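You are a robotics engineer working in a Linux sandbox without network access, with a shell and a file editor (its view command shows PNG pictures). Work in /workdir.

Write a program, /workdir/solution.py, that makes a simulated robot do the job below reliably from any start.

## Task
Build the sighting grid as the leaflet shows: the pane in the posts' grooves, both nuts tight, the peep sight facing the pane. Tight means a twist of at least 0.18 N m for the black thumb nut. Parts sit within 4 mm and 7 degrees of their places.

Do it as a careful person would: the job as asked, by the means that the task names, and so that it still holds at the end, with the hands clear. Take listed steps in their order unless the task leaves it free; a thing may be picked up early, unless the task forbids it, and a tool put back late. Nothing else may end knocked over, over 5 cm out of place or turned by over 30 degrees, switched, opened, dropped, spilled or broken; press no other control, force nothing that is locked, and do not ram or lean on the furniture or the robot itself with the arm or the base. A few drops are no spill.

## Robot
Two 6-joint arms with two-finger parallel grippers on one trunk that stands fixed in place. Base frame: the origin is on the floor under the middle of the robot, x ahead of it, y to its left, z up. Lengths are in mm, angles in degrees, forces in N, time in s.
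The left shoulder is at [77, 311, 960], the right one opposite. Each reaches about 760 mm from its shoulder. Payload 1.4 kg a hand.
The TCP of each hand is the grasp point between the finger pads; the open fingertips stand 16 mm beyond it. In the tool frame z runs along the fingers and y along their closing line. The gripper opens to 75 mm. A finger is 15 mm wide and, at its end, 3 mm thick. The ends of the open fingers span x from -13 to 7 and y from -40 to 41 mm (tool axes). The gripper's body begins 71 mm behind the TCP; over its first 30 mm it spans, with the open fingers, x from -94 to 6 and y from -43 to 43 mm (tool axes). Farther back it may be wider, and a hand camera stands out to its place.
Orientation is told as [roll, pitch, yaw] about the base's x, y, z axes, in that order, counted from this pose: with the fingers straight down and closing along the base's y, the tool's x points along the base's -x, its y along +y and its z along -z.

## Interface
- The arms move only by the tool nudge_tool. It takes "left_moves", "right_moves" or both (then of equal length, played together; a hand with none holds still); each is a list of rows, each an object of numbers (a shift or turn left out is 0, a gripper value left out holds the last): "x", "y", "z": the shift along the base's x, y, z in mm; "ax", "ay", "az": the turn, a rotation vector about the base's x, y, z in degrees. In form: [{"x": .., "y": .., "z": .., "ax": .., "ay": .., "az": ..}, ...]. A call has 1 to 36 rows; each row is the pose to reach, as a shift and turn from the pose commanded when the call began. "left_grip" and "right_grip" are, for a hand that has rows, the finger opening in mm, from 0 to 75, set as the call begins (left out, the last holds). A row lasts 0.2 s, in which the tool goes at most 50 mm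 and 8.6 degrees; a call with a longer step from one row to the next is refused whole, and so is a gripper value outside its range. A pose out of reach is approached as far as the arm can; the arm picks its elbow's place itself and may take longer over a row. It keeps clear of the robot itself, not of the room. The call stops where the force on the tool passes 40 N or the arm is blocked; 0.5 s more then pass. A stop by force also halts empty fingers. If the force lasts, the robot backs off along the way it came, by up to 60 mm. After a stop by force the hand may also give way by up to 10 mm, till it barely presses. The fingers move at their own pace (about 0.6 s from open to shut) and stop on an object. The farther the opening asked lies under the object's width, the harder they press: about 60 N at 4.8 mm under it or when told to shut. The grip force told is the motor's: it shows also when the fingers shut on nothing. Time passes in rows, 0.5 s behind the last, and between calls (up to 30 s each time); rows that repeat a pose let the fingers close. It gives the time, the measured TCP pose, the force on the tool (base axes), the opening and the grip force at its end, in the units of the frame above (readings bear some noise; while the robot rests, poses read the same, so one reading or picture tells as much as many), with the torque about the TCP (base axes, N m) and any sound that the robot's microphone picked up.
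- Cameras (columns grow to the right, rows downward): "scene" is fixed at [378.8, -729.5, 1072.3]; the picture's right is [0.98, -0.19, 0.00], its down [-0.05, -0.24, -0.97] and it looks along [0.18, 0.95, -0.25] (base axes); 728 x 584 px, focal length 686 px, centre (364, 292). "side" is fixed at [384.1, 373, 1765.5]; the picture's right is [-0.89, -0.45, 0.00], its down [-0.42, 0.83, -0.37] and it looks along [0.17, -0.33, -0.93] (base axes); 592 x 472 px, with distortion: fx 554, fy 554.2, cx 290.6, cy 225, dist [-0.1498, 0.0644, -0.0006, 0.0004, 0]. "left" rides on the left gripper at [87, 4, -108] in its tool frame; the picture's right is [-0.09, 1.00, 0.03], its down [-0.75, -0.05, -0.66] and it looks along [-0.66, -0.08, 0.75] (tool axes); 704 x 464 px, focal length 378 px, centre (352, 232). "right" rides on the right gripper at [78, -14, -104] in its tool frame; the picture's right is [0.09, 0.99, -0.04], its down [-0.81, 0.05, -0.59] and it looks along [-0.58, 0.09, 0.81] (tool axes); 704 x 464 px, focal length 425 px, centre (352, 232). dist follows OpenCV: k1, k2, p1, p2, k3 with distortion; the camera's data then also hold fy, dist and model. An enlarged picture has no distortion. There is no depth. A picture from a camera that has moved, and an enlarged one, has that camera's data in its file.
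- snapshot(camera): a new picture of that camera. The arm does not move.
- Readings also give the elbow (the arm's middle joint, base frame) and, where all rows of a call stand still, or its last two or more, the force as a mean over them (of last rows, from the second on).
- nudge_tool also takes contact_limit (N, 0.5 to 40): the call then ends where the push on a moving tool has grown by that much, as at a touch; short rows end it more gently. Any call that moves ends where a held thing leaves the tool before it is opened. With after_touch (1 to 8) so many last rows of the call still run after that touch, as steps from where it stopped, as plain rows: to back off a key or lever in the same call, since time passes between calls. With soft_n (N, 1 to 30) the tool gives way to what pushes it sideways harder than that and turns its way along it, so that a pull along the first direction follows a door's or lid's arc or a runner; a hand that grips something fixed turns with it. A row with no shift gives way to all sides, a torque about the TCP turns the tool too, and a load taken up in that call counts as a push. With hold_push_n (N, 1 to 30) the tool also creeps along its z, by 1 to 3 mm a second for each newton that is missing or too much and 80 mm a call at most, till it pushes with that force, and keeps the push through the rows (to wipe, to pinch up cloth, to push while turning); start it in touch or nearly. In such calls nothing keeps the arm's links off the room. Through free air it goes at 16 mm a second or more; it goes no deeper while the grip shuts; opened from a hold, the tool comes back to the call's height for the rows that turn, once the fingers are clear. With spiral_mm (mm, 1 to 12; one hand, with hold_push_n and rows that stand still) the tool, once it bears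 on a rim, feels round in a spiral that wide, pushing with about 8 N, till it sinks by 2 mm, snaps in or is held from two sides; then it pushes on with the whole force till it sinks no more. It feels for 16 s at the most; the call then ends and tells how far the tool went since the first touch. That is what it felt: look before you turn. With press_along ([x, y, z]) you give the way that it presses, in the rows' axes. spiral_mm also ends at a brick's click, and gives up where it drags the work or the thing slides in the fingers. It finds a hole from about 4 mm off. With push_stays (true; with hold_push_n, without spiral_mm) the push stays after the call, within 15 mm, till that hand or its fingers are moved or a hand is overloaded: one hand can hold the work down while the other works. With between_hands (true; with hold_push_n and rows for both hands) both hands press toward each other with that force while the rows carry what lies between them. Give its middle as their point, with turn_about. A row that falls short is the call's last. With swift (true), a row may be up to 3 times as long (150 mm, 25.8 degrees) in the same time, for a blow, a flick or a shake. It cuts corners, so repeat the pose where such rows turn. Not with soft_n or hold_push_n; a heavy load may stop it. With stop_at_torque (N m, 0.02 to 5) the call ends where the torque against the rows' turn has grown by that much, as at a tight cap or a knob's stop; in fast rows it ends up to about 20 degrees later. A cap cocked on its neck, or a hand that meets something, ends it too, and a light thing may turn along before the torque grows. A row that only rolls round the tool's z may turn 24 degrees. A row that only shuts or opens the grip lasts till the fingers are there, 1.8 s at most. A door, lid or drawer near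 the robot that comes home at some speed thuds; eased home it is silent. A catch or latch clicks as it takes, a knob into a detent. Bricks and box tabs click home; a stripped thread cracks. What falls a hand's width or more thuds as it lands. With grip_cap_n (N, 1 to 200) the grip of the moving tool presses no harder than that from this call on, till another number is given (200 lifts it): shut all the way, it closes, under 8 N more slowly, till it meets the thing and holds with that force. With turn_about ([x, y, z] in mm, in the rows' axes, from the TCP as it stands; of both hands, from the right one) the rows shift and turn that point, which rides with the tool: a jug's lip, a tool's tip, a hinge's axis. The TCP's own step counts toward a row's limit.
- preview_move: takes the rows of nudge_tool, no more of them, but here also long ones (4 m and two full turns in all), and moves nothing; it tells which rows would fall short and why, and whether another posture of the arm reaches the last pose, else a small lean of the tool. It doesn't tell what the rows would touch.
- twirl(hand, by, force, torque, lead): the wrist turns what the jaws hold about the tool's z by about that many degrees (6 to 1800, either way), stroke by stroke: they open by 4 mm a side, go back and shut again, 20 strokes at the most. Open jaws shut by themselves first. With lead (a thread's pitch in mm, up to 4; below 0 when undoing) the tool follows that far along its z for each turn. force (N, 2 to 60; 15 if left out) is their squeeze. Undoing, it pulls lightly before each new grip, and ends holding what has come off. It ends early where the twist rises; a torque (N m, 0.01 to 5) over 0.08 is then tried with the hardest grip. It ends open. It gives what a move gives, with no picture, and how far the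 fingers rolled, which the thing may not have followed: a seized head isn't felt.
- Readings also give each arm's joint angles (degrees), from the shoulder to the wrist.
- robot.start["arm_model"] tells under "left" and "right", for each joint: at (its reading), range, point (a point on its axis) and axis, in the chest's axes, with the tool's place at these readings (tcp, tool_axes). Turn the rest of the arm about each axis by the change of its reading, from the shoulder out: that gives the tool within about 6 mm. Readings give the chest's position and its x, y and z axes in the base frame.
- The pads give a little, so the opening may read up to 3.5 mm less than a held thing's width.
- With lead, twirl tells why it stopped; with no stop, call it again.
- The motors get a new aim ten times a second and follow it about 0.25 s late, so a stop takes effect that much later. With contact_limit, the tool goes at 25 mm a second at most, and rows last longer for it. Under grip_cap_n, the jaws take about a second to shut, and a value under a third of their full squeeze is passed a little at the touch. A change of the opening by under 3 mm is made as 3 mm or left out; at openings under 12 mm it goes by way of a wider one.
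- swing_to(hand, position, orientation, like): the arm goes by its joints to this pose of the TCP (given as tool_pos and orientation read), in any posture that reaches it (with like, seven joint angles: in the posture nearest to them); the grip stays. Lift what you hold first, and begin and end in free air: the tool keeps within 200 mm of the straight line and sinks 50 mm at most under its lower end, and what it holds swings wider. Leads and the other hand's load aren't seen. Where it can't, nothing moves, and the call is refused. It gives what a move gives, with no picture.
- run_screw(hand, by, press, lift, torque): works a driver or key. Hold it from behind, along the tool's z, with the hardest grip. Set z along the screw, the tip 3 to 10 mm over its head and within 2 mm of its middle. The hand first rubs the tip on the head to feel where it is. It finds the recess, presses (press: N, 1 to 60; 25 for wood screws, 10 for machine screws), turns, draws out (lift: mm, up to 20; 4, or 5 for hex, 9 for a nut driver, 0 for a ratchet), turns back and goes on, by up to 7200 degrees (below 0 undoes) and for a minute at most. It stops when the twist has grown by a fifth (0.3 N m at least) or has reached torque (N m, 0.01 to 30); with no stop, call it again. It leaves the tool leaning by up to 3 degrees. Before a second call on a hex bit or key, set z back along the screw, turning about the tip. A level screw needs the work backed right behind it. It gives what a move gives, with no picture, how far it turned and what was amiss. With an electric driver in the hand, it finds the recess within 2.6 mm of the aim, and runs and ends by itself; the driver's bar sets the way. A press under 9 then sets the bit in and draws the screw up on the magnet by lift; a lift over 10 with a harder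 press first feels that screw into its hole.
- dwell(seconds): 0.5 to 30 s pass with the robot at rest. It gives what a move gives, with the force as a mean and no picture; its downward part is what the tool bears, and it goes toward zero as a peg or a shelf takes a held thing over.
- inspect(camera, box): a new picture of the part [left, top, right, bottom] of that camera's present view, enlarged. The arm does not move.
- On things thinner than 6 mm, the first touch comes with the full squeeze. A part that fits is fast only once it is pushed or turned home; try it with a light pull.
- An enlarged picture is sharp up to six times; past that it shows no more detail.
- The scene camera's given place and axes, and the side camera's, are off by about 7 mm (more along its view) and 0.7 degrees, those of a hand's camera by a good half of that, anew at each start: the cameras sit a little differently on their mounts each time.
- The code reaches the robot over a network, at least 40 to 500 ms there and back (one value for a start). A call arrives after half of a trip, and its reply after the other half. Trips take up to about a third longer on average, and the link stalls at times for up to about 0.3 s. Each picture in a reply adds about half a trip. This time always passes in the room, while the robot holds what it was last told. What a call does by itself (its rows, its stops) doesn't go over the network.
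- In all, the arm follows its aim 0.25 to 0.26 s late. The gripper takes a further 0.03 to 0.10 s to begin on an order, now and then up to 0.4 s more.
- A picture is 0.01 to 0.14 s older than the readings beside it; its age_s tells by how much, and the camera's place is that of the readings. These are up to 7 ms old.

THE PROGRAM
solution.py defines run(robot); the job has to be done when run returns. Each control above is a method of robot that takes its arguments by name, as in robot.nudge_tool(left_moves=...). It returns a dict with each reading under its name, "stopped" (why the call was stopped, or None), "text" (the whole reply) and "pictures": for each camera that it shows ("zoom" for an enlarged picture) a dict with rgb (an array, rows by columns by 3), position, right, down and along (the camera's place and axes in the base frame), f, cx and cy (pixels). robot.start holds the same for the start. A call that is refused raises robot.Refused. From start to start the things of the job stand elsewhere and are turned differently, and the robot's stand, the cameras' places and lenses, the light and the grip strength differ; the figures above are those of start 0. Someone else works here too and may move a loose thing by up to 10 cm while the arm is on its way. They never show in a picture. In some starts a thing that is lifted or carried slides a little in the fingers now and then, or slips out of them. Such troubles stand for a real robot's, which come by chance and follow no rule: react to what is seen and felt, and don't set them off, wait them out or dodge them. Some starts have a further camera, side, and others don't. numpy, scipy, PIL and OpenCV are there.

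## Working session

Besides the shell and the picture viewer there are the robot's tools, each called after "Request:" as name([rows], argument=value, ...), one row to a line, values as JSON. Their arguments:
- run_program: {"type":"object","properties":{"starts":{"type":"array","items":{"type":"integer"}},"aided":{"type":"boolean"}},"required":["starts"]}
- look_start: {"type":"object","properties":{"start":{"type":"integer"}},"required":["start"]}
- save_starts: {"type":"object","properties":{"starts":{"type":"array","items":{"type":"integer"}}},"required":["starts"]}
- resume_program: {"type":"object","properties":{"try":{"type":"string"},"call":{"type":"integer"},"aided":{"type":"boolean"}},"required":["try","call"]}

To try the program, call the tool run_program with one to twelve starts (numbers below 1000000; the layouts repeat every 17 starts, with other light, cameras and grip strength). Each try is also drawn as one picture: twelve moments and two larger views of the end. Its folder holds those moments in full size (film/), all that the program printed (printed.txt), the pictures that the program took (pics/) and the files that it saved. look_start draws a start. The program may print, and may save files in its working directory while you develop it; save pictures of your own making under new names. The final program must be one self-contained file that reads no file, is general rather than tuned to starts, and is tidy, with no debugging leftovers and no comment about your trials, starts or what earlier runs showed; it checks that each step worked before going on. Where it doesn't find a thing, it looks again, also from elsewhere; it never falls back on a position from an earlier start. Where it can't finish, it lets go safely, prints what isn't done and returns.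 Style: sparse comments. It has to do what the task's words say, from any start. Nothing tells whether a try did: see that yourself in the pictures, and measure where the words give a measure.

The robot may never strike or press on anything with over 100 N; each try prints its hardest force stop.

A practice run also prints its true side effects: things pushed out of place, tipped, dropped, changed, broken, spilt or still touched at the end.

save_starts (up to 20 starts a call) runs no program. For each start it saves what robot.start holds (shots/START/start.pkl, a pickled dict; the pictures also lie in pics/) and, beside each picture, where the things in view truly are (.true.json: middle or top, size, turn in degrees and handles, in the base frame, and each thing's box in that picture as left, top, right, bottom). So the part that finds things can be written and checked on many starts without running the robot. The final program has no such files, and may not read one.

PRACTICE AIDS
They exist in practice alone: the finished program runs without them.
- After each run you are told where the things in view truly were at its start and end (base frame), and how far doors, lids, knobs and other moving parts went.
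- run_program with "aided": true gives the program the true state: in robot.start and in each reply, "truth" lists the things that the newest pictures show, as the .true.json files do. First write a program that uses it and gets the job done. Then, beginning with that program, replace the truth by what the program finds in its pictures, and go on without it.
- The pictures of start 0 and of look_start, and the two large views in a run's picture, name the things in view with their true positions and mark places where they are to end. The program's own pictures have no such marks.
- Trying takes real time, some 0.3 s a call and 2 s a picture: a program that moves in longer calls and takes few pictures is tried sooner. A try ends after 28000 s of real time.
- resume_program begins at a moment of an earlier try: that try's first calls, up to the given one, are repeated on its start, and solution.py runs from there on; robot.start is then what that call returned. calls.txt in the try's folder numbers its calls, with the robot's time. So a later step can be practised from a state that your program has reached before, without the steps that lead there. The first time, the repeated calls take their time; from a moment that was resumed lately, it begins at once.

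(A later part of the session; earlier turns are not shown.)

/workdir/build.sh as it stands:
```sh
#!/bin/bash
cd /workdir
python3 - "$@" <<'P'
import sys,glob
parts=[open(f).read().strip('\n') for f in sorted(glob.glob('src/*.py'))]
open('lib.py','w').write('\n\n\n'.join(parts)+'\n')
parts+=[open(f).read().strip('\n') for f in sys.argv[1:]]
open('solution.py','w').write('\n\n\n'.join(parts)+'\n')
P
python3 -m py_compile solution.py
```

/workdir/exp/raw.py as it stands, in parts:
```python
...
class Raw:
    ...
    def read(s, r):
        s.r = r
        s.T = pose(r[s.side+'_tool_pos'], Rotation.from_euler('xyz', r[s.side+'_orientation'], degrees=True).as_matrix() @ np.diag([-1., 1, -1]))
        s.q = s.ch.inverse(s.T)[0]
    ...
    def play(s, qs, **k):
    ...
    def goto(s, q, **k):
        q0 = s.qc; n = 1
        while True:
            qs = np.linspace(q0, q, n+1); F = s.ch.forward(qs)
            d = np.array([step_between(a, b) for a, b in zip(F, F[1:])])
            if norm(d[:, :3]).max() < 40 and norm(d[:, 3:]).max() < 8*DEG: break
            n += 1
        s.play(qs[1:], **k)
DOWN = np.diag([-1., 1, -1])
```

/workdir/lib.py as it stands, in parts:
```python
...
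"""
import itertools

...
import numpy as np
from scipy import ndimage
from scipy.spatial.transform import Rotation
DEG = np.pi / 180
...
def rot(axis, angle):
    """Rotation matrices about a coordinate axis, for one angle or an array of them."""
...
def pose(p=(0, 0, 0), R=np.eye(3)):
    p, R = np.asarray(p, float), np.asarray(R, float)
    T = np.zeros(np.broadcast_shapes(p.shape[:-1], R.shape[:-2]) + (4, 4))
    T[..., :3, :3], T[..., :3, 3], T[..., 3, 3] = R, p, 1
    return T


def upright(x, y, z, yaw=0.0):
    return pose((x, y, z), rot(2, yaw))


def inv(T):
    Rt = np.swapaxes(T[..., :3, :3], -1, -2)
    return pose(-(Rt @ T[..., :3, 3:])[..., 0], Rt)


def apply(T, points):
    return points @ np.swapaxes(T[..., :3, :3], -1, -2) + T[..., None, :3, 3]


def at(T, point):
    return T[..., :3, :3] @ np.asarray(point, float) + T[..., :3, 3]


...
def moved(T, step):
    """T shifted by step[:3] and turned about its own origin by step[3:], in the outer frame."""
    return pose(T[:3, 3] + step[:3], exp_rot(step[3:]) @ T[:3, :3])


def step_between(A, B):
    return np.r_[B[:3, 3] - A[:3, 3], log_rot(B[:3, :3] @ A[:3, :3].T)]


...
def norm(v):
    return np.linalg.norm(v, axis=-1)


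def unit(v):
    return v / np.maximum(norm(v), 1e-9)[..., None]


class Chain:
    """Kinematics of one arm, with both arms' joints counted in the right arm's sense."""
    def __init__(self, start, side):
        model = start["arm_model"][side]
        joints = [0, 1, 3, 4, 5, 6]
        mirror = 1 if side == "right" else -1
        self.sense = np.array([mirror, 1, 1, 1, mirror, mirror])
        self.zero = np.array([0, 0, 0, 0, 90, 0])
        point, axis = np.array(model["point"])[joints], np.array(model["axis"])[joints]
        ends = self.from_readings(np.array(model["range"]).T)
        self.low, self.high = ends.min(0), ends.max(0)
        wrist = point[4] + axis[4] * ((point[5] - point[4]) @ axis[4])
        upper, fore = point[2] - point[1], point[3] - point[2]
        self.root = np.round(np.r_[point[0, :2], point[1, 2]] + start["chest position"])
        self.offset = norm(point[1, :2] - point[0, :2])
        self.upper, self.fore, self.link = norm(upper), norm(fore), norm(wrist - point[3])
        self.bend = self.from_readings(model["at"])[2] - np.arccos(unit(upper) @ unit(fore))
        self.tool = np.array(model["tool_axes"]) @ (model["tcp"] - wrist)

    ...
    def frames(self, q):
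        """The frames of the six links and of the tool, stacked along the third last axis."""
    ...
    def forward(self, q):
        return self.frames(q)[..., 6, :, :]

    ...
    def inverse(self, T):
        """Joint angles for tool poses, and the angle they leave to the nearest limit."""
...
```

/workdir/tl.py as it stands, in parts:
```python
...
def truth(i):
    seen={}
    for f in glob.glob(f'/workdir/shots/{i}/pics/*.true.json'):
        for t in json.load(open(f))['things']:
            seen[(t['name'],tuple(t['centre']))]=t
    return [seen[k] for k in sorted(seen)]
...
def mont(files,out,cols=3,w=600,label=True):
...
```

View /workdir/tmp/a.png

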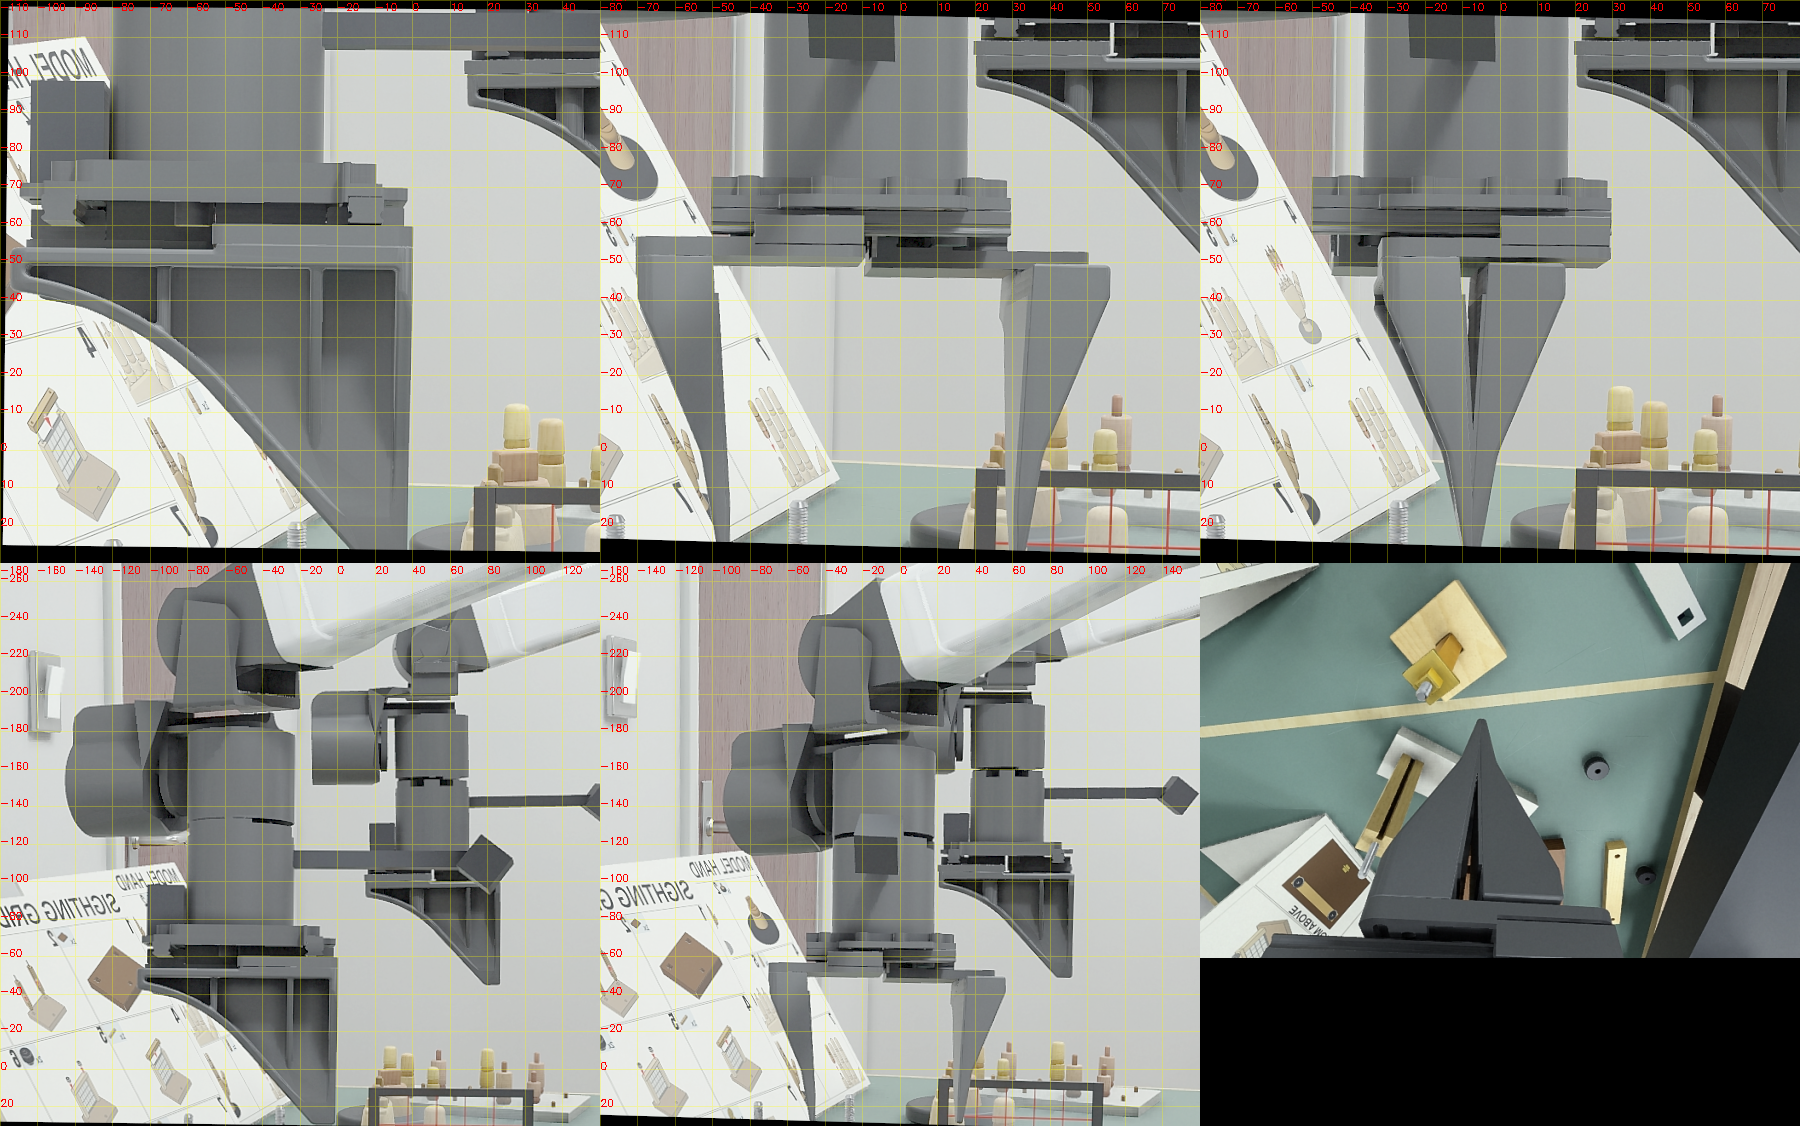

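```bash
cd /workdir
cat > src/20_shapes.py <<'E'
def square(w, d=None, x=0.0, y=0.0):
    return np.array([[1, -1], [1, 1], [-1, 1], [-1, -1]]) * [w / 2, (d or w) / 2] + [x, y]


def circle(diameter, x=0.0, y=0.0, sides=24):
    a = np.arange(sides) * 2 * np.pi / sides
    return np.c_[np.cos(a), np.sin(a)] * diameter / 2 * (1 + (np.pi / sides) ** 2 / 3) + [x, y]


class Solid:
    """The convex hull of some corners."""

    def __init__(self, corners):
        self.corners = np.asarray(corners, float)
        self.planes = np.unique(ConvexHull(self.corners).equations.round(6), axis=0)

    def blocks(self, eye, points, margin):
        """Whether it lies between the eye and each point."""
        normal, offset = self.planes[:, :3], self.planes[:, 3] - margin
        a, b = normal @ eye + offset, points @ normal.T + offset
        t = a / np.where(np.abs(a - b) < 1e-9, 1e-9, a - b)
        enter = np.where((a > 0) & (b <= 0), t, 0).max(1)
        leave = np.where((a <= 0) & (b > 0), t, 1).min(1)
        return (enter < leave) & ~((a > 0) & (b > 0)).any(1)


class Shape:
    """A part as solids, and as points along the edges that a camera can see."""

    SPACING = 0.8

    def __init__(self, colour, period=2 * np.pi):
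        self.colour, self.period = colour, period
        self.solids = []
        self.edges = np.zeros((0, 17))

    def add(self, outline, low, high, T=np.eye(4), taper=(1, 1), solid=True, drawn=True, plain=False):
        """A prism. A plain one shows only its contour."""
        middle = outline.mean(0)
        rings = [apply(T, np.c_[middle + (outline - middle) * s, np.full(len(outline), z)])
                 for s, z in zip(taper, (low, high))]
        if solid:
            self.solids.append(Solid(np.vstack(rings)))
        sides = unit(np.cross(np.roll(rings[0], -1, 0) - rings[0], rings[1] - rings[0]))
        for i in range(len(outline) if drawn else 0):
            j = (i + 1) % len(outline)
            self.line(rings[0][i], rings[0][j], sides[i], -T[:3, 2], plain)
            self.line(rings[1][i], rings[1][j], sides[i], T[:3, 2], plain)
            if np.cross(sides[i], sides[j]) @ T[:3, 2] > 0:
                self.line(rings[0][j], rings[1][j], sides[i], sides[j], plain or len(outline) > 12)
        return self

    def hole(self, outline, z, T=np.eye(4), dark=1):
        """The rim of an opening, dark inside (1), outside (-1) or neither (0)."""
        ring = apply(T, np.c_[outline, np.full(len(outline), z)])
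        for a, b in zip(ring, np.roll(ring, -1, 0)):
            self.line(a, b, T[:3, 2], T[:3, 2], False, dark * unit(np.cross(T[:3, 2], b - a)))
        return self

    def line(self, a, b, face1, face2, plain, dark=(0, 0, 0)):
        n = max(1, round(norm(b - a) / self.SPACING))
        points = a + (b - a) * ((np.arange(n) + 0.5) / n)[:, None]
        rest = np.r_[unit(b - a), face1, face2, dark, plain, norm(b - a) / n]
        self.edges = np.vstack([self.edges, np.c_[points, np.tile(rest, (n, 1))]])

    @functools.cached_property
    def corners(self):
        return np.vstack([s.corners for s in self.solids])

    @functools.cached_property
    def middle(self):
        return (self.corners.min(0) + self.corners.max(0)) / 2

    @functools.cached_property
    def radius(self):
        return norm(self.corners - self.middle).max()
E
sed -i 's/^import itertools/import functools\nimport itertools/; s/^from scipy import ndimage/from scipy import ndimage\nfrom scipy.spatial import ConvexHull/' src/10_geom.py
cat > exp/dims.py <<'E'
DIM=dict(bw=200,bd=150,bh=22,sx=72,sy=50,sw=17,ty=-50,tw=13,
 pw=24,ph=110,gw=5,gd=6,ten=16,tl=16,st=29,sd=6,
 gl=134,gh=108,gt=3,gs=9,gb=7,rl=176,rw=24,rh=15,rx=72,rd=7.5,
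 nd=26,nh=16,nc=5,ncd=16,nb=6.5,aw=12,ah=14,mw=18,mh=44,cw=8,ch=53,ew=18,eh=17,ed=28,et=4,ez=30,
 hw=56,hl=176,hh=21,kw=60,kl=156,kh=24)
def make(d):
    d=type('D',(),d)
    ON_EDGE=pose(R=rot(0,np.pi/2)); S={}
    S['base']=Shape('brown').add(square(d.bw,d.bd),0,d.bh).hole(square(d.sw,x=d.sx,y=d.sy),d.bh).hole(square(d.sw,x=-d.sx,y=d.sy),d.bh).hole(square(d.tw,y=d.ty),d.bh)
    h=d.pw/2; g=d.gw/2; r=h-d.gd; top=d.tl+d.ph
    S['post']=(Shape('wood').add(np.array([[h,-h],[h,-g],[r,-g],[r,g],[h,g],[h,h],[-h,h],[-h,-h]]),d.tl,top).add(square(d.ten),0,d.tl).add(circle(d.sd),top,top+d.st,plain=True))
    S['pane']=Shape('black',np.pi).add(square(d.gl,d.gt),0,d.gh,plain=True,solid=False)
    S['rail']=Shape('wood',np.pi).add(square(d.rl,d.rw),0,d.rh).hole(circle(d.rd,d.rx),d.rh).hole(circle(d.rd,-d.rx),d.rh)
    S['nut']=Shape('black',0).add(circle(d.nd),d.nc,d.nh).add(circle(d.ncd),0,d.nc,plain=True).hole(circle(d.nb),d.nh)
    S['stem']=Shape('wood',np.pi/2).add(square(d.aw),0,d.ah).add(square(d.mw),d.ah,d.mh).add(square(d.cw),d.mh,d.ch)
    S['peep']=Shape('brass',np.pi).add(square(d.ew),0,d.eh).add(circle(d.ed,y=d.ez),-d.et/2,d.et/2,ON_EDGE)
    S['holder']=Shape('white',np.pi).add(square(d.hw,d.hl),0,d.hh)
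    S['stand']=Shape('white',np.pi).add(square(d.kw,d.kl),0,d.kh)
    return S
KIND={'grid frame base':'base','grooved post':'post','grid pane':'pane','top rail':'rail','sight stem':'stem','peep sight':'peep','black thumb nut':'nut','post holder':'holder','pane holder':'stand'}
E
cat > src/30_vision.py <<'E'
class Picture:
    """A picture without distortion, with the camera's pose as the robot tells it."""

    BINS = 8

    def __init__(self, camera, data):
        self.camera = camera
        self.f, self.centre = data["f"], np.array([data["cx"], data["cy"]]) - 0.5
        self.rgb = np.ascontiguousarray(data["rgb"])
        if "dist" in data:
            given, wanted = (np.array([[self.f, 0, self.centre[0]], [0, fy, self.centre[1]], [0, 0, 1]])
                             for fy in (data["fy"], self.f))
            self.rgb = cv2.undistort(self.rgb, given, np.asarray(data["dist"], float), None, wanted)
        self.size = np.array(self.rgb.shape[1::-1])
        u, _, v = np.linalg.svd(np.c_[data["right"], data["down"], data["along"]])
        self.told = pose(data["position"], u @ v)

    def project(self, points):
        """Pixels of points that are given in the camera's frame."""
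        return self.centre + self.f * points[..., :2] / np.maximum(points[..., 2:], 1.0)

    def holds(self, pixels, margin=0):
        return ((pixels >= margin) & (pixels <= self.size - 1 - margin)).all(-1)

    @functools.cached_property
    def smooth(self):
        return cv2.GaussianBlur(np.float32(255 * (np.arange(256) / 255) ** 0.75)[self.rgb], (0, 0), 0.8)

    @functools.cached_property
    def edge_distance(self):
        """For each direction of an edge's normal, the distance to the nearest such edge."""
        soft = cv2.GaussianBlur(self.smooth, (0, 0), 0.7)
        dx, dy = (cv2.Sobel(soft, cv2.CV_32F, i, 1 - i) for i in (1, 0))
        xx, yy, xy = (np.einsum("ijk,ijk->ij", a, b) for a, b in ((dx, dx), (dy, dy), (dx, dy)))
        angle, strength = np.arctan2(2 * xy, xx - yy) / 2, np.sqrt(xx + yy)
        edges = cv2.Canny(np.int16(strength * np.cos(angle)), np.int16(strength * np.sin(angle)), 45, 70, L2gradient=True) > 0
        sector = np.where(edges, np.floor(angle / np.pi * self.BINS) % self.BINS, -1).astype(np.int8)
        return np.stack([cv2.distanceTransform(np.uint8((sector != k) & (sector != (k - 1) % self.BINS)), cv2.DIST_L2, 3)
                         for k in range(self.BINS)])

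    def edge_score(self, pixels, normals, reach):
        """Near 1 for pixels that lie on an edge of their direction, 0 beyond reach of one."""
        sector = np.round(np.arctan2(normals[..., 1], normals[..., 0]) / np.pi * self.BINS).astype(int) % self.BINS
        u, v = np.moveaxis(np.clip(pixels + 0.5, 0, self.size - 1).astype(int), -1, 0)
        return np.where(self.holds(pixels), np.maximum(1 - self.edge_distance[sector, v, u] / reach, 0), 0.2)


class Outline:
    """The edges of one part where a picture should show them."""

    def __init__(self, picture, eye, shape, T, blockers, gap=5.0):
        self.picture = picture
        e = shape.edges
        M = inv(eye) @ T
        points = apply(M, e[:, :3])
        to_eye = unit(inv(M)[:3, 3] - e[:, :3])
        face1, face2 = (to_eye * e[:, 6:9]).sum(1), (to_eye * e[:, 9:12]).sum(1)
        contour = face1 * face2 <= 0
        pixels = picture.project(points)
        length = norm(picture.project(points + 0.1 * e[:, 3:6] @ M[:3, :3].T) - pixels) * 10 * e[:, 16]
        keep = contour | ((np.minimum(face1, face2) > 0.12) & (e[:, 15] == 0))
        keep &= (points[:, 2] > 20) & picture.holds(pixels, 4)
        gap = np.clip(length[keep].sum() / 60, 2.0, max(gap, length[keep].sum() / 400))
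        keep &= np.arange(len(e)) * 0.618034 % 1 < length / gap
        index = np.flatnonzero(keep)
        for other, B, margin in blockers:
            if len(index):
                local_eye, local = at(inv(B), eye[:3, 3]), apply(inv(B) @ T, e[index, :3])
                if norm(np.cross(unit(local - local_eye), other.middle - local_eye)).min() < other.radius + 5:
                    index = index[~np.any([s.blocks(local_eye, local, margin) for s in other.solids], 0)]
        self.points, self.tangents = e[index, :3], e[index, 3:6]
        self.dark = e[index, 12:15]
        if shape.colour == "black":
            self.dark = self.dark - contour[index, None] * np.where((face1 > 0)[index, None], e[index, 9:12], e[index, 6:9]) * 0
        self.place(eye, T)

    def __len__(self):
        return len(self.points)

    def place(self, eye, T):
        """Sets the pixels, their normals, and how they move with a step of the part."""
        lever = self.points @ T[:3, :3].T
        points = (lever + T[:3, 3] - eye[:3, 3]) @ eye[:3, :3]
        self.pixels = self.picture.project(points)
        depth = np.maximum(points[:, 2:], 1.0)
        slide = (eye[:3, :2].T - (points[:, :2] / depth)[:, :, None] * eye[:3, 2]) * (self.picture.f / depth)[:, :, None]
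        self.flow = np.concatenate([slide, np.cross(lever[:, None], slide)], 2)
        along = unit(np.einsum("nij,nj->ni", slide, self.tangents @ T[:3, :3].T))
        self.normals = np.c_[-along[:, 1], along[:, 0]]
        self.rows = np.einsum("ni,nij->nj", self.normals, self.flow)
        self.polarity = np.sign((self.rows[:, :3] * (self.dark @ T[:3, :3].T)).sum(1))

    def search(self, reach):
        """Finds the steps in colour along each normal."""
        self.offsets = np.arange(-reach - 2, reach + 3, dtype=float)
        across = self.pixels[:, None] + self.offsets[:, None] * self.normals[:, None]
        along = np.c_[self.normals[:, 1], -self.normals[:, 0]][:, None]
        profile = np.mean([cv2.remap(self.picture.smooth, np.float32(across + k * along), None, cv2.INTER_LINEAR,
                                     borderMode=cv2.BORDER_REPLICATE) for k in (-1.5, 0, 1.5)], 0)
        slope = (profile[:, 2:] - profile[:, :-2]) / 2
        size = norm(slope)
        before, here, after = size[:, :-2], size[:, 1:-1], size[:, 2:]
        peak = (here >= before) & (here > after) & (slope[:, 1:-1].sum(2) * self.polarity[:, None] <= 0)
        self.strength = peak * np.clip((here - 2.5) / 12, 0, 1) * np.sqrt(here / (here.max(1, keepdims=True) + 1e-6))
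        self.offsets = self.offsets[2:-2] + peak * (before - after) / np.minimum(2 * (before + after - 2 * here), -1e-6)
        self.origin = self.pixels

    def match(self, width):
        """For each point, the way to the likeliest step and how well that fits."""
        way = self.offsets - ((self.pixels - self.origin) * self.normals).sum(1)[:, None]
        weight = self.strength / (1 + (way / width) ** 2) ** 2
        best = np.arange(len(way)), weight.argmax(1)
        return way[best], weight[best]


def best_shift(picture, pixels, normals, flow, rng):
    """The mix of the modes in flow (each one standard deviation) that lays the pixels best on edges."""
    pick = rng.permutation(len(pixels))[:120]
    pixels, normals, flow = pixels[pick], normals[pick], flow[pick]
    _, size, modes = np.linalg.svd(flow.reshape(-1, flow.shape[2]), full_matrices=False)
    size = size[:6] / np.sqrt(len(pixels))
    flow = (flow @ modes[:len(size)].T).reshape(-1, len(size)).astype(np.float32)
    tries = rng.normal(size=(int(np.clip(8 * size[0] * size[1], 300, 5000)), len(size))) * 1.3
    tries[0] = 0
    reach = np.clip(size[0] / 2.5, 3, 12)
    while True:
        score = picture.edge_score(pixels + (tries @ flow.T).reshape(len(tries), -1, 2), normals, reach).mean(1)
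        order = np.argsort(0.004 * (tries ** 2).sum(1) - score)
        if reach <= 2.0:
            return tries[order[0]] @ modes[:len(size)], score[order[0]]
        spread = np.minimum(0.3 * reach / np.maximum(size, 1e-6), 0.6)
        best = tries[order[:12]]
        tries = np.vstack([best, np.repeat(best, 30, 0) + rng.normal(size=(360, len(size))) * spread])
        reach *= 0.72
E
./build.sh; cat > tmp/ba.py <<'E'
from lib import *; from tl import *
import sys,time
exec(open('exp/dims.py').read())
np.set_printoptions(precision=2,suppress=True,linewidth=200)
rng=np.random.default_rng(0)
def fingers(op):
    S=Shape('black'); h=op/2
    for s in(1,-1):
        S.solids.append(Solid([(x,s*(h+y),z) for x,z,t in((7,16,3),(-5,16,3),(7,-54,23),(7,-70,23),(-97,-70,23),(-70,-54,23)) for y in(0,t)]))
    S.add(square(104,80,-44),-88,-60,drawn=False); return S
def draw(p,eye,S,objs,bl):
    im=p.rgb[...,::-1].copy()
    for k,T in objs:
        for u,v in Outline(p,eye,S[k],T,bl).pixels: cv2.circle(im,(int(u*16),int(v*16)),12,(255,0,255),-1,16,4)
    return im
def rel(T,eye):
    d=T[:3,3]-eye[:3,3]; A=-np.eye(6); A[:3,3:]=np.cross(np.eye(3),d); return A
def solve(run,sid,S):
    D=pickle.load(open(f'runs/{run}/data.pkl','rb'))
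    objs=[[KIND[t['name']],upright(*t['centre'][:2],t['foot_top_z'][0],t['yaw']*DEG)] for t in truth(sid) if t['name'] in KIND]
    o0=[o[1].copy() for o in objs]
    P=[Picture(c,d) for c,l,d in D['pics']]; eyes=[p.told.copy() for p in P]; F=fingers(75); mounts=[]
    for (c,l,d),p in zip(D['pics'],P):
        if l is None: mounts.append(None); continue
        r=l[1]; T=pose(r[c+'_tool_pos'],Rotation.from_euler('xyz',r[c+'_orientation'],degrees=True).as_matrix()@np.diag([-1.,1,-1])); mounts.append(inv(p.told)@T)
    def blockers(i): return [(S[k],T,-0.15) for k,T in objs if S[k].solids]+([(F,eyes[i]@mounts[i],4)] if mounts[i] is not None else [])
    for i,p in enumerate(P):
      for rnd in (1,.3):
        O=[(Outline(p,eyes[i],S[k],T,blockers(i)),T) for k,T in objs]; O=[o for o in O if len(o[0])]
        sd=np.r_[[5]*3,[(2.5 if mounts[i] is not None else .5)*DEG]*3]*rnd
        z,sc=best_shift(p,np.vstack([o.pixels for o,T in O]),np.vstack([o.normals for o,T in O]),np.vstack([o.flow@rel(T,eyes[i])*sd for o,T in O]),rng)
        eyes[i]=moved(eyes[i],z*sd)
      if mounts[i] is None:
          for j in range(i+1,len(P)):
              if P[j].camera==p.camera: eyes[j]=eyes[i].copy()
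      print(round(sc,2),end=' '); del p.edge_distance
    n=6*(len(P)+len(objs))
    for w in (3,2,1.5,1,.8,.8):
        H=np.zeros((n,n)); g=np.zeros(n); R=[]
        for i,p in enumerate(P):
            a=np.arange(6)+6*i; W=1/np.r_[[20]*3,[5*DEG]*3]**2; H[a,a]+=W; g[a]+=W*step_between(eyes[i],p.told)
            bl=blockers(i)
            for j,(k,T) in enumerate(objs):
                o=Outline(p,eyes[i],S[k],T,bl)
                if len(o)<5: continue
                o.search(6); r,wt=o.match(w); J=np.c_[o.rows@rel(T,eyes[i]),o.rows]; b=np.r_[a,np.arange(6)+6*(len(P)+j)]
                H[np.ix_(b,b)]+=J.T@(J*wt[:,None]); g[b]+=J.T@(wt*r); R.append(np.c_[r,wt])
        for j,(k,T) in enumerate(objs):
            a=np.arange(6)+6*(len(P)+j); t=2 if k in('post','pane') else .02; W=1/np.r_[[1 if t>1 else .4]*2,.4,t*DEG,t*DEG,.4*DEG]**2; H[a,a]+=W; g[a]+=W*step_between(T,o0[j])
        dx=np.linalg.solve(H,g).reshape(-1,6); R=np.vstack(R)
        eyes[:]=[moved(e,d) for e,d in zip(eyes,dx)]
        for o,d in zip(objs,dx[len(P):]): o[1]=moved(o[1],d)
    print('\nrms',np.sqrt((R[:,0]**2*R[:,1]).sum()/R[:,1].sum()),R[:,1].mean())
    for (k,T),T0 in zip(objs,o0): print(k,step_between(T0,T)/[1,1,1,DEG,DEG,DEG])
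    pickle.dump((eyes,objs),open(f'tmp/{run}.pkl','wb'))
    return P,eyes,objs,blockers
if __name__=='__main__':
    S=make(DIM); t=time.time()
    P,eyes,objs,bl=solve('008_start13',13,S); print(time.time()-t)
    mont([draw(P[i],eyes[i],S,objs,bl(i)) for i in(2,4,6,31)],'tmp/a.png',2,728)
E
rm tmp/a.png; python3 - < tmp/ba.py
```

```text
0.59 0.52 0.6 0.61 0.64 0.68 0.64 0.62 0.63 0.67 0.64 0.54 0.6 0.59 0.62 0.54 0.62 0.71 0.59 0.68 0.65 0.65 0.64 0.59 0.5 0.55 0.53 0.68 0.56 0.58 0.65 0.53 0.5 0.63 0.59 0.59 0.52 0.58 0.58 0.6 0.67 0.58 0.6 0.52 0.65 0.56 0.56 0.54 0.62 0.59 
rms 0.3191652252345055 0.5880085337959817
nut [-0.45  0.81  0.12 -0.   -0.   -0.01]
nut [ 0.37 -0.01 -0.94  0.   -0.   -0.01]
base [ 0.46 -0.35 -0.04  0.   -0.    0.29]
pane [ 0.37  1.18 -0.48  2.13  0.41 -0.4 ]
post [0.16 0.91 0.7  0.13 0.08 0.21]
post [ 0.5   1.39  0.71  0.2   0.06 -0.23]
stand [ 0.41 -0.84 -0.2  -0.01 -0.01 -0.28]
peep [-0.78 -0.05  0.27  0.    0.   -0.34]
stem [ 0.26  0.65 -0.68  0.   -0.   -0.01]
rail [-0.4  -0.64  0.48 -0.01 -0.   -0.1 ]
9.040762662887573
```

View /workdir/tmp/a.png

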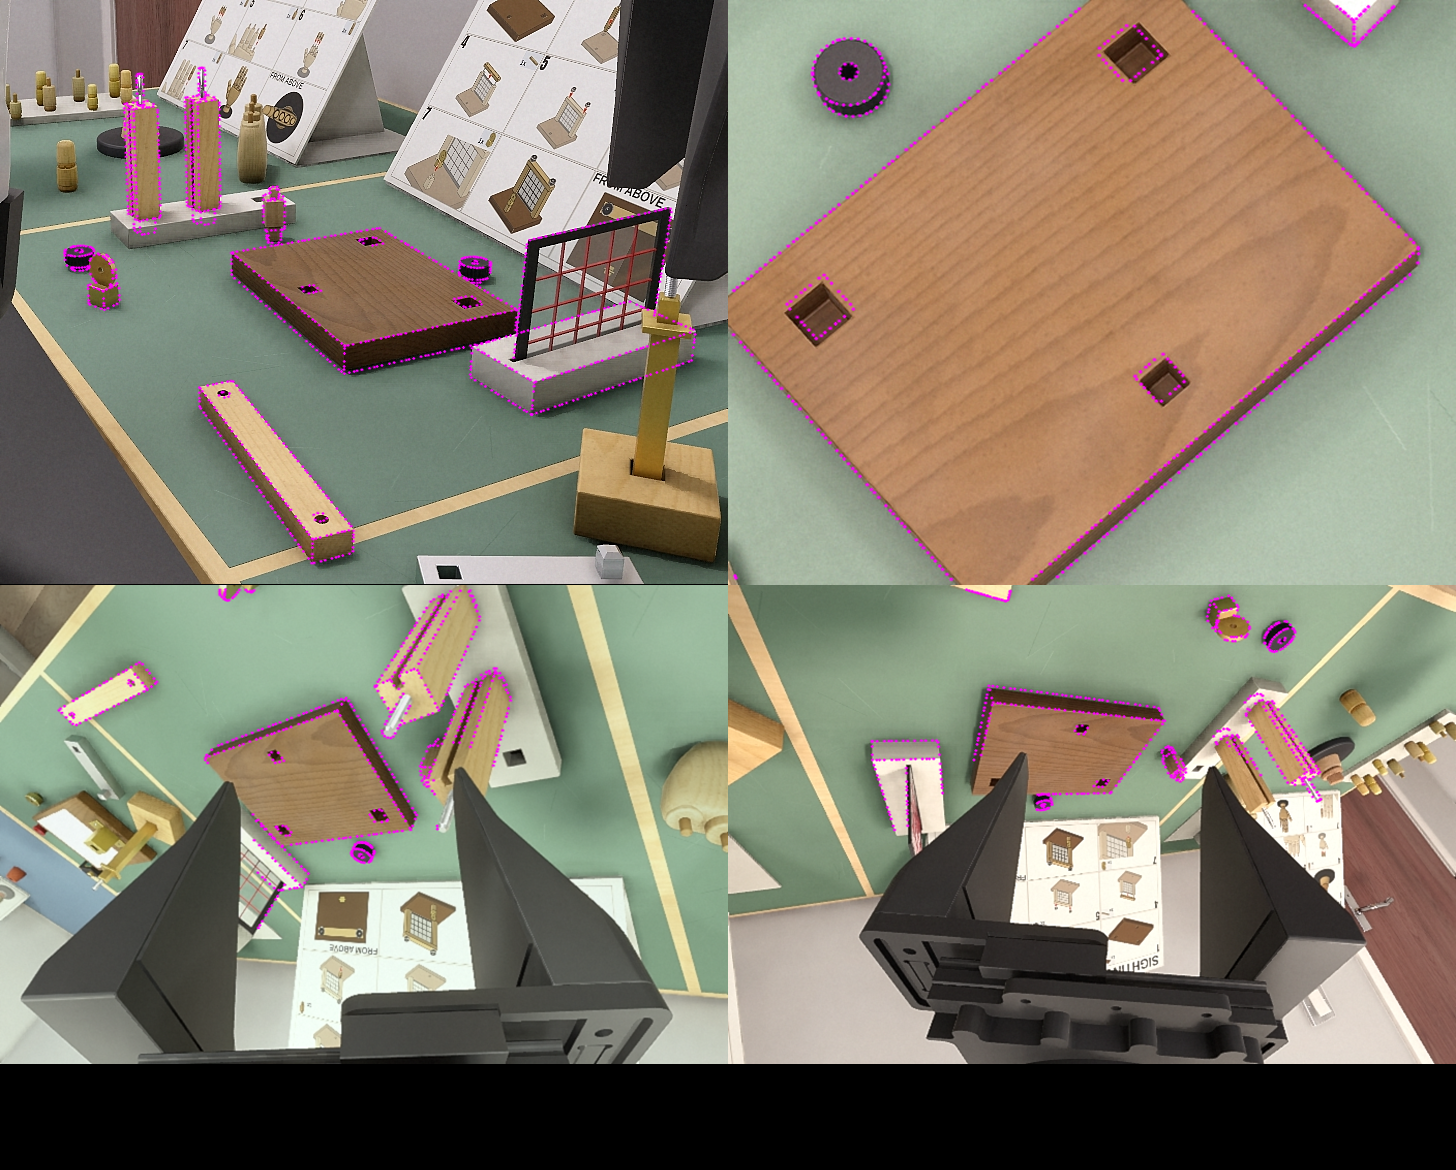

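```bash
cd /workdir; sed -i 's/sx=72,sy=50,sw=17,ty=-50/sx=73,sy=48,sw=17,ty=-52/; s/rx=72/rx=73/' exp/dims.py; cat > tmp/an3.py <<'E'
__name__='x'
exec(open('tmp/ba.py').read())
import io,contextlib
S=make(DIM)
for run,sid in(('008_start1',1),('008_start13',13)):
    with contextlib.redirect_stdout(io.StringIO()): solve(run,sid,S)
E
python3 - < tmp/an3.py
cat > tmp/an4.py <<'E'
from lib import *; from tl import *
from scipy.optimize import least_squares
np.set_printoptions(precision=2,suppress=True,linewidth=200)
U=np.array([1,1,1,DEG,DEG,DEG])
def grav(ch,q):
    F=ch.frames(q); ax=F[range(6),:3,[2,1,1,1,0,2]]
    m=[(1,1.5,(0,0,132)),(2,1.0,(0,0,125)),(3,.47,(-50,0,60)),(4,.37,(0,0,0)),(5,.7,(0,0,80))]
    t=np.zeros(6)
    for k,w,c in m:
        for j in range(k+1): t[j]+=np.cross(at(F[k],c)-F[j,:3,3],[0,0,-9.81*w])@ax[j]/1000
    return t
def load(run,h):
    D=pickle.load(open(f'runs/{run}/data.pkl','rb')); eyes,objs=pickle.load(open(f'tmp/{run}.pkl','rb'))
    ch=Chain(D['start'],h); L=[]
    for (c,l,d),e in zip(D['pics'],eyes):
        if c!=h: continue
        r=l[1]; T=pose(r[c+'_tool_pos'],Rotation.from_euler('xyz',r[c+'_orientation'],degrees=True).as_matrix()@np.diag([-1.,1,-1]))
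        told=Picture(c,d).told; L.append([T,told,e,l[0][-1]])
    M=np.array([inv(l[0])@l[1] for l in L]); M=pose(M[:,:3,3].mean(0),Rotation.from_matrix(M[:,:3,:3]).mean().as_matrix())
    Q=np.array([ch.inverse(l[1]@inv(M))[0] for l in L]); E=np.array([l[2] for l in L]); C=np.array([l[3] for l in L])-Q
    return ch,M,Q,E,C
def fit(ch,M,Q,E,C,use,show=False):
    G=np.array([grav(ch,q) for q in Q])
    blocks=dict(mount=[3,3,3,.4,.4,.4],off=[3]*6,grav=[0,.2,.2,1,1,0],play=[.5]*6,root=[1,1,1,.1,.1,.1],tool=[5,5,5,3,3,3],gain=[2]*6,sg=[0,.5,.5,.5,.5,0],quad=[1]*6)
    def res(x):
        v={k:np.zeros(6) for k in blocks}
        for i,k in enumerate(use): v[k]=x[6*i:6*i+6]*blocks[k]
        q=Q+DEG*(v['off']+v['grav']*G+v['play']*np.tanh(C/DEG/.2)+v['gain']*(Q-Q.mean(0))+v['sg']*np.tanh(G/.05)+v['quad']*(Q-Q.mean(0))**2)
        I=np.eye(4); R0=pose(ch.root)
        T=R0@moved(I,v['root']*U)@inv(R0)@ch.forward(q)@moved(I,v['tool']*U)
        r=np.array([step_between(a,b) for a,b in zip(T,E@inv(M@moved(I,v['mount']*U)))])/U
        return r,v
    s=least_squares(lambda x:np.r_[(res(x)[0]/[.5,.5,.5,.1,.1,.1]).ravel(),x],np.zeros(6*len(use)),loss='soft_l1',f_scale=2)
    r,v=res(s.x); print(use,np.sqrt((r**2).mean(0)))
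    if show:
        for k in use: print('     ',k,v[k])
    return r
if __name__=='__main__':
  for run in('008_start1','008_start13'):
    for h in('left','right'):
        ch,M,Q,E,C=d=load(run,h)
        r=np.array([step_between(a,b) for a,b in zip(ch.forward(Q),E@inv(M))])/U
        print(run,h,'raw mean',r.mean(0),'sd',r.std(0))
        b=['mount','off','root']
        fit(*d,b); fit(*d,b+['grav']); fit(*d,b+['grav','play']);fit(*d,b+['grav','gain']); fit(*d,b+['grav','play','gain','sg','tool'],True)
E
python3 - < tmp/an4.py
```

```text
008_start1 left raw mean [-0.8  -2.68  5.99  0.78 -3.23 -1.99] sd [3.07 3.62 3.38 0.38 0.46 0.4 ]
['mount', 'off', 'root'] [0.74 0.91 0.7  0.13 0.09 0.17]
['mount', 'off', 'root', 'grav'] [0.63 0.83 0.6  0.14 0.09 0.16]
['mount', 'off', 'root', 'grav', 'play'] [0.38 0.34 0.48 0.1  0.08 0.07]
['mount', 'off', 'root', 'grav', 'gain'] [0.56 0.79 0.58 0.12 0.08 0.15]
['mount', 'off', 'root', 'grav', 'play', 'gain', 'sg', 'tool'] [0.36 0.33 0.45 0.09 0.07 0.05]
      mount [ 1.13  0.48 -1.24 -0.02  0.04  0.01]
      off [-0.25  0.25 -0.65 -1.82 -1.28  1.53]
      root [-9.72 -2.58  0.22  0.21 -0.82  0.  ]
      grav [-0.    0.04  0.07  0.12 -0.31 -0.  ]
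      play [-0.2  -0.05 -0.03 -0.03 -0.1  -0.11]
      gain [ 0.14  0.3   0.26 -0.   -0.19  0.07]
      sg [-0.    0.01 -0.02 -0.04  0.05  0.  ]
      tool [ 0.46  2.83 -2.23 -0.08 -0.03  0.74]
008_start1 right raw mean [ 1.86 -4.52 -2.4  -1.67  0.92  1.51] sd [1.22 2.33 1.86 0.76 0.34 0.2 ]
['mount', 'off', 'root'] [0.71 0.78 0.55 0.1  0.16 0.14]
['mount', 'off', 'root', 'grav'] [0.66 0.72 0.57 0.11 0.12 0.14]
['mount', 'off', 'root', 'grav', 'play'] [0.26 0.41 0.38 0.07 0.08 0.05]
['mount', 'off', 'root', 'grav', 'gain'] [0.64 0.67 0.51 0.1  0.12 0.13]
['mount', 'off', 'root', 'grav', 'play', 'gain', 'sg', 'tool'] [0.24 0.4  0.35 0.07 0.08 0.05]
      mount [-0.26  0.24 -0.01 -0.01 -0.01 -0.02]
      off [-0.28 -0.8  -0.59  1.17 -0.73 -0.96]
      root [ 5.53 -0.48 -0.51 -0.22 -0.68 -0.  ]
      grav [-0.    0.19  0.09  0.57 -0.1   0.  ]
      play [-0.17 -0.11 -0.06 -0.05 -0.1  -0.07]
      gain [-0.05 -1.    0.2   0.35 -0.22 -0.02]
      sg [-0.   -0.02 -0.02  0.05  0.04  0.  ]
      tool [-0.94 -0.47  0.05  0.4   0.06 -0.83]
008_start13 left raw mean [-3.29 -3.97  4.89 -0.55 -2.55  0.27] sd [0.85 3.04 1.9  0.73 0.23 0.19]
['mount', 'off', 'root'] [0.55 0.75 0.51 0.11 0.09 0.16]
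['mount', 'off', 'root', 'grav'] [0.44 0.77 0.44 0.08 0.09 0.16]
['mount', 'off', 'root', 'grav', 'play'] [0.37 0.36 0.42 0.06 0.07 0.04]
['mount', 'off', 'root', 'grav', 'gain'] [0.42 0.76 0.4  0.09 0.08 0.16]
['mount', 'off', 'root', 'grav', 'play', 'gain', 'sg', 'tool'] [0.34 0.38 0.39 0.06 0.07 0.04]
      mount [-0.34  0.05 -0.8  -0.01 -0.02 -0.  ]
      off [-0.2  -0.68  0.06 -2.34 -0.99 -0.31]
      root [-10.21  -0.89   1.25   0.08  -0.06  -0.  ]
      grav [-0.    0.08 -0.04  0.29  0.19  0.  ]
      play [-0.17 -0.05 -0.03 -0.04 -0.07 -0.08]
      gain [-0.01 -0.07  0.17  0.05 -0.06  0.01]
      sg [-0.   -0.02  0.    0.02  0.05  0.  ]
      tool [ 0.51 -0.95 -0.8   0.28 -0.22 -0.04]
008_start13 right raw mean [ -2.52 -10.59  -0.37  -2.47   2.19   1.68] sd [2.17 2.62 2.08 0.78 0.26 0.22]
['mount', 'off', 'root'] [0.67 0.88 0.5  0.13 0.12 0.18]
['mount', 'off', 'root', 'grav'] [0.62 0.85 0.55 0.08 0.09 0.17]
['mount', 'off', 'root', 'grav', 'play'] [0.39 0.51 0.27 0.06 0.06 0.08]
['mount', 'off', 'root', 'grav', 'gain'] [0.63 0.85 0.5  0.08 0.09 0.14]
['mount', 'off', 'root', 'grav', 'play', 'gain', 'sg', 'tool'] [0.38 0.5  0.24 0.06 0.05 0.06]
      mount [-0.1  -0.11 -1.3   0.01  0.01 -0.01]
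      off [-0.07 -0.73 -0.37  2.73 -0.42 -0.9 ]
      root [10.03 -1.32 -0.28 -0.23 -0.18 -0.  ]
      grav [ 0.    0.11  0.02  0.59 -0.02 -0.  ]
      play [-0.19 -0.07 -0.01 -0.04 -0.09 -0.09]
      gain [ 0.17 -0.42  0.18  0.18 -0.44 -0.03]
      sg [-0.   -0.02 -0.01  0.07 -0.01  0.  ]
      tool [ 3.3  -0.23 -2.11  0.11  0.13 -0.83]
```

```bash
cd /workdir
cat > exp/e4.py <<'E'
def run(robot):
    a = Raw(robot, 'right'); out = []
    q0 = a.ch.inverse(pose((430, -60, 930), rot(2, .5)@rot(1, -15*DEG)@DOWN))[0]
    a.goto(q0); a.play([q0]*4)
    sweep = [3, 3, 2.5, 2, 1.6, 1.3, 1, .7, .4, 0, -.4, -.8, -.8, -.4, 0, .3, .6, .9, 1.2, 1.5, 1.8, 1.8]
    for j in range(6):
        last = None
        for s in sweep:
            q = q0.copy(); q[j] += s*DEG*(.6 if j == 0 else 1.2 if j < 3 else 1)
            a.play([q]*(12 if s == last else 2)); last = s
            out.append((j, q, a.q, a.log[-1][1], robot.snapshot(camera='right')['pictures']['right']))
        q0 = a.q.copy(); a.play([q0]*2)
    pickle.dump(dict(start=robot.start, out=out), open('data.pkl', 'wb'))
E
./build.sh exp/raw.py exp/e4.py
```

```text
(no output)
```

Request:
run_program(starts=[13])

```text
start 13: the program ran to its end; ended at 267 s after 272 calls; force stops 0; side effects: none; picture: runs/010_start13/film.png
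truly, at the start (base frame, mm): grid frame base middle [480.0, 27.0, 757.0], turned -92.0 degrees; grooved post middle [375.0, 255.0, 828.0], turned -179.0 degrees; grooved post middle [437.0, 253.0, 828.0], turned -173.0 degrees; grid pane middle [560.0, -140.0, 804.0], turned 4.0 degrees; top rail middle [296.0, -158.0, 753.0], turned 86.0 degrees; sight stem middle [483.0, 191.0, 772.0], turned 160.0 degrees; peep sight middle [288.0, 121.0, 768.0], turned -64.0 degrees; black thumb nut middle [294.0, 206.0, 754.0], turned -142.0 degrees; black thumb nut middle [595.0, 30.0, 754.0], turned 95.0 degrees; thick thumb middle [351.0, 429.0, 774.0], turned -148.0 degrees; brass column middle [467.0, -284.0, 823.0], turned -135.0 degrees; wrist stand middle [485.0, 558.0, 777.0], turned -46.0 degrees; prism arm middle [362.0, -313.0, 760.0], turned -26.0 degrees; column holder middle [467.0, -284.0, 760.0], turned -135.0 degrees; pane holder middle [560.0, -138.0, 758.0], turned -86.0 degrees; long finger joint middle [425.0, 756.0, 781.0], turned -96.0 degrees
truly, at the end (base frame, mm): grid frame base middle [480.0, 27.0, 757.0], turned -92.0 degrees; grooved post middle [375.0, 255.0, 828.0], turned -179.0 degrees; grooved post middle [437.0, 253.0, 828.0], turned -173.0 degrees; grid pane middle [560.0, -140.0, 804.0], turned 4.0 degrees; top rail middle [296.0, -158.0, 753.0], turned 86.0 degrees; sight stem middle [483.0, 191.0, 772.0], turned 160.0 degrees; peep sight middle [288.0, 121.0, 768.0], turned -64.0 degrees; black thumb nut middle [294.0, 206.0, 754.0], turned -142.0 degrees; black thumb nut middle [595.0, 30.0, 754.0], turned 95.0 degrees; pane holder middle [560.0, -138.0, 758.0], turned -86.0 degrees; thick thumb middle [351.0, 429.0, 774.0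], turned -148.0 degrees; brass column middle [467.0, -284.0, 823.0], turned -135.0 degrees; column holder middle [467.0, -284.0, 760.0], turned -135.0 degrees; prism arm middle [362.0, -313.0, 760.0], turned -26.0 degrees; wrist stand middle [485.0, 558.0, 777.0], turned -46.0 degrees; post holder middle [437.0, 253.0, 756.0], turned -92.0 degrees
```

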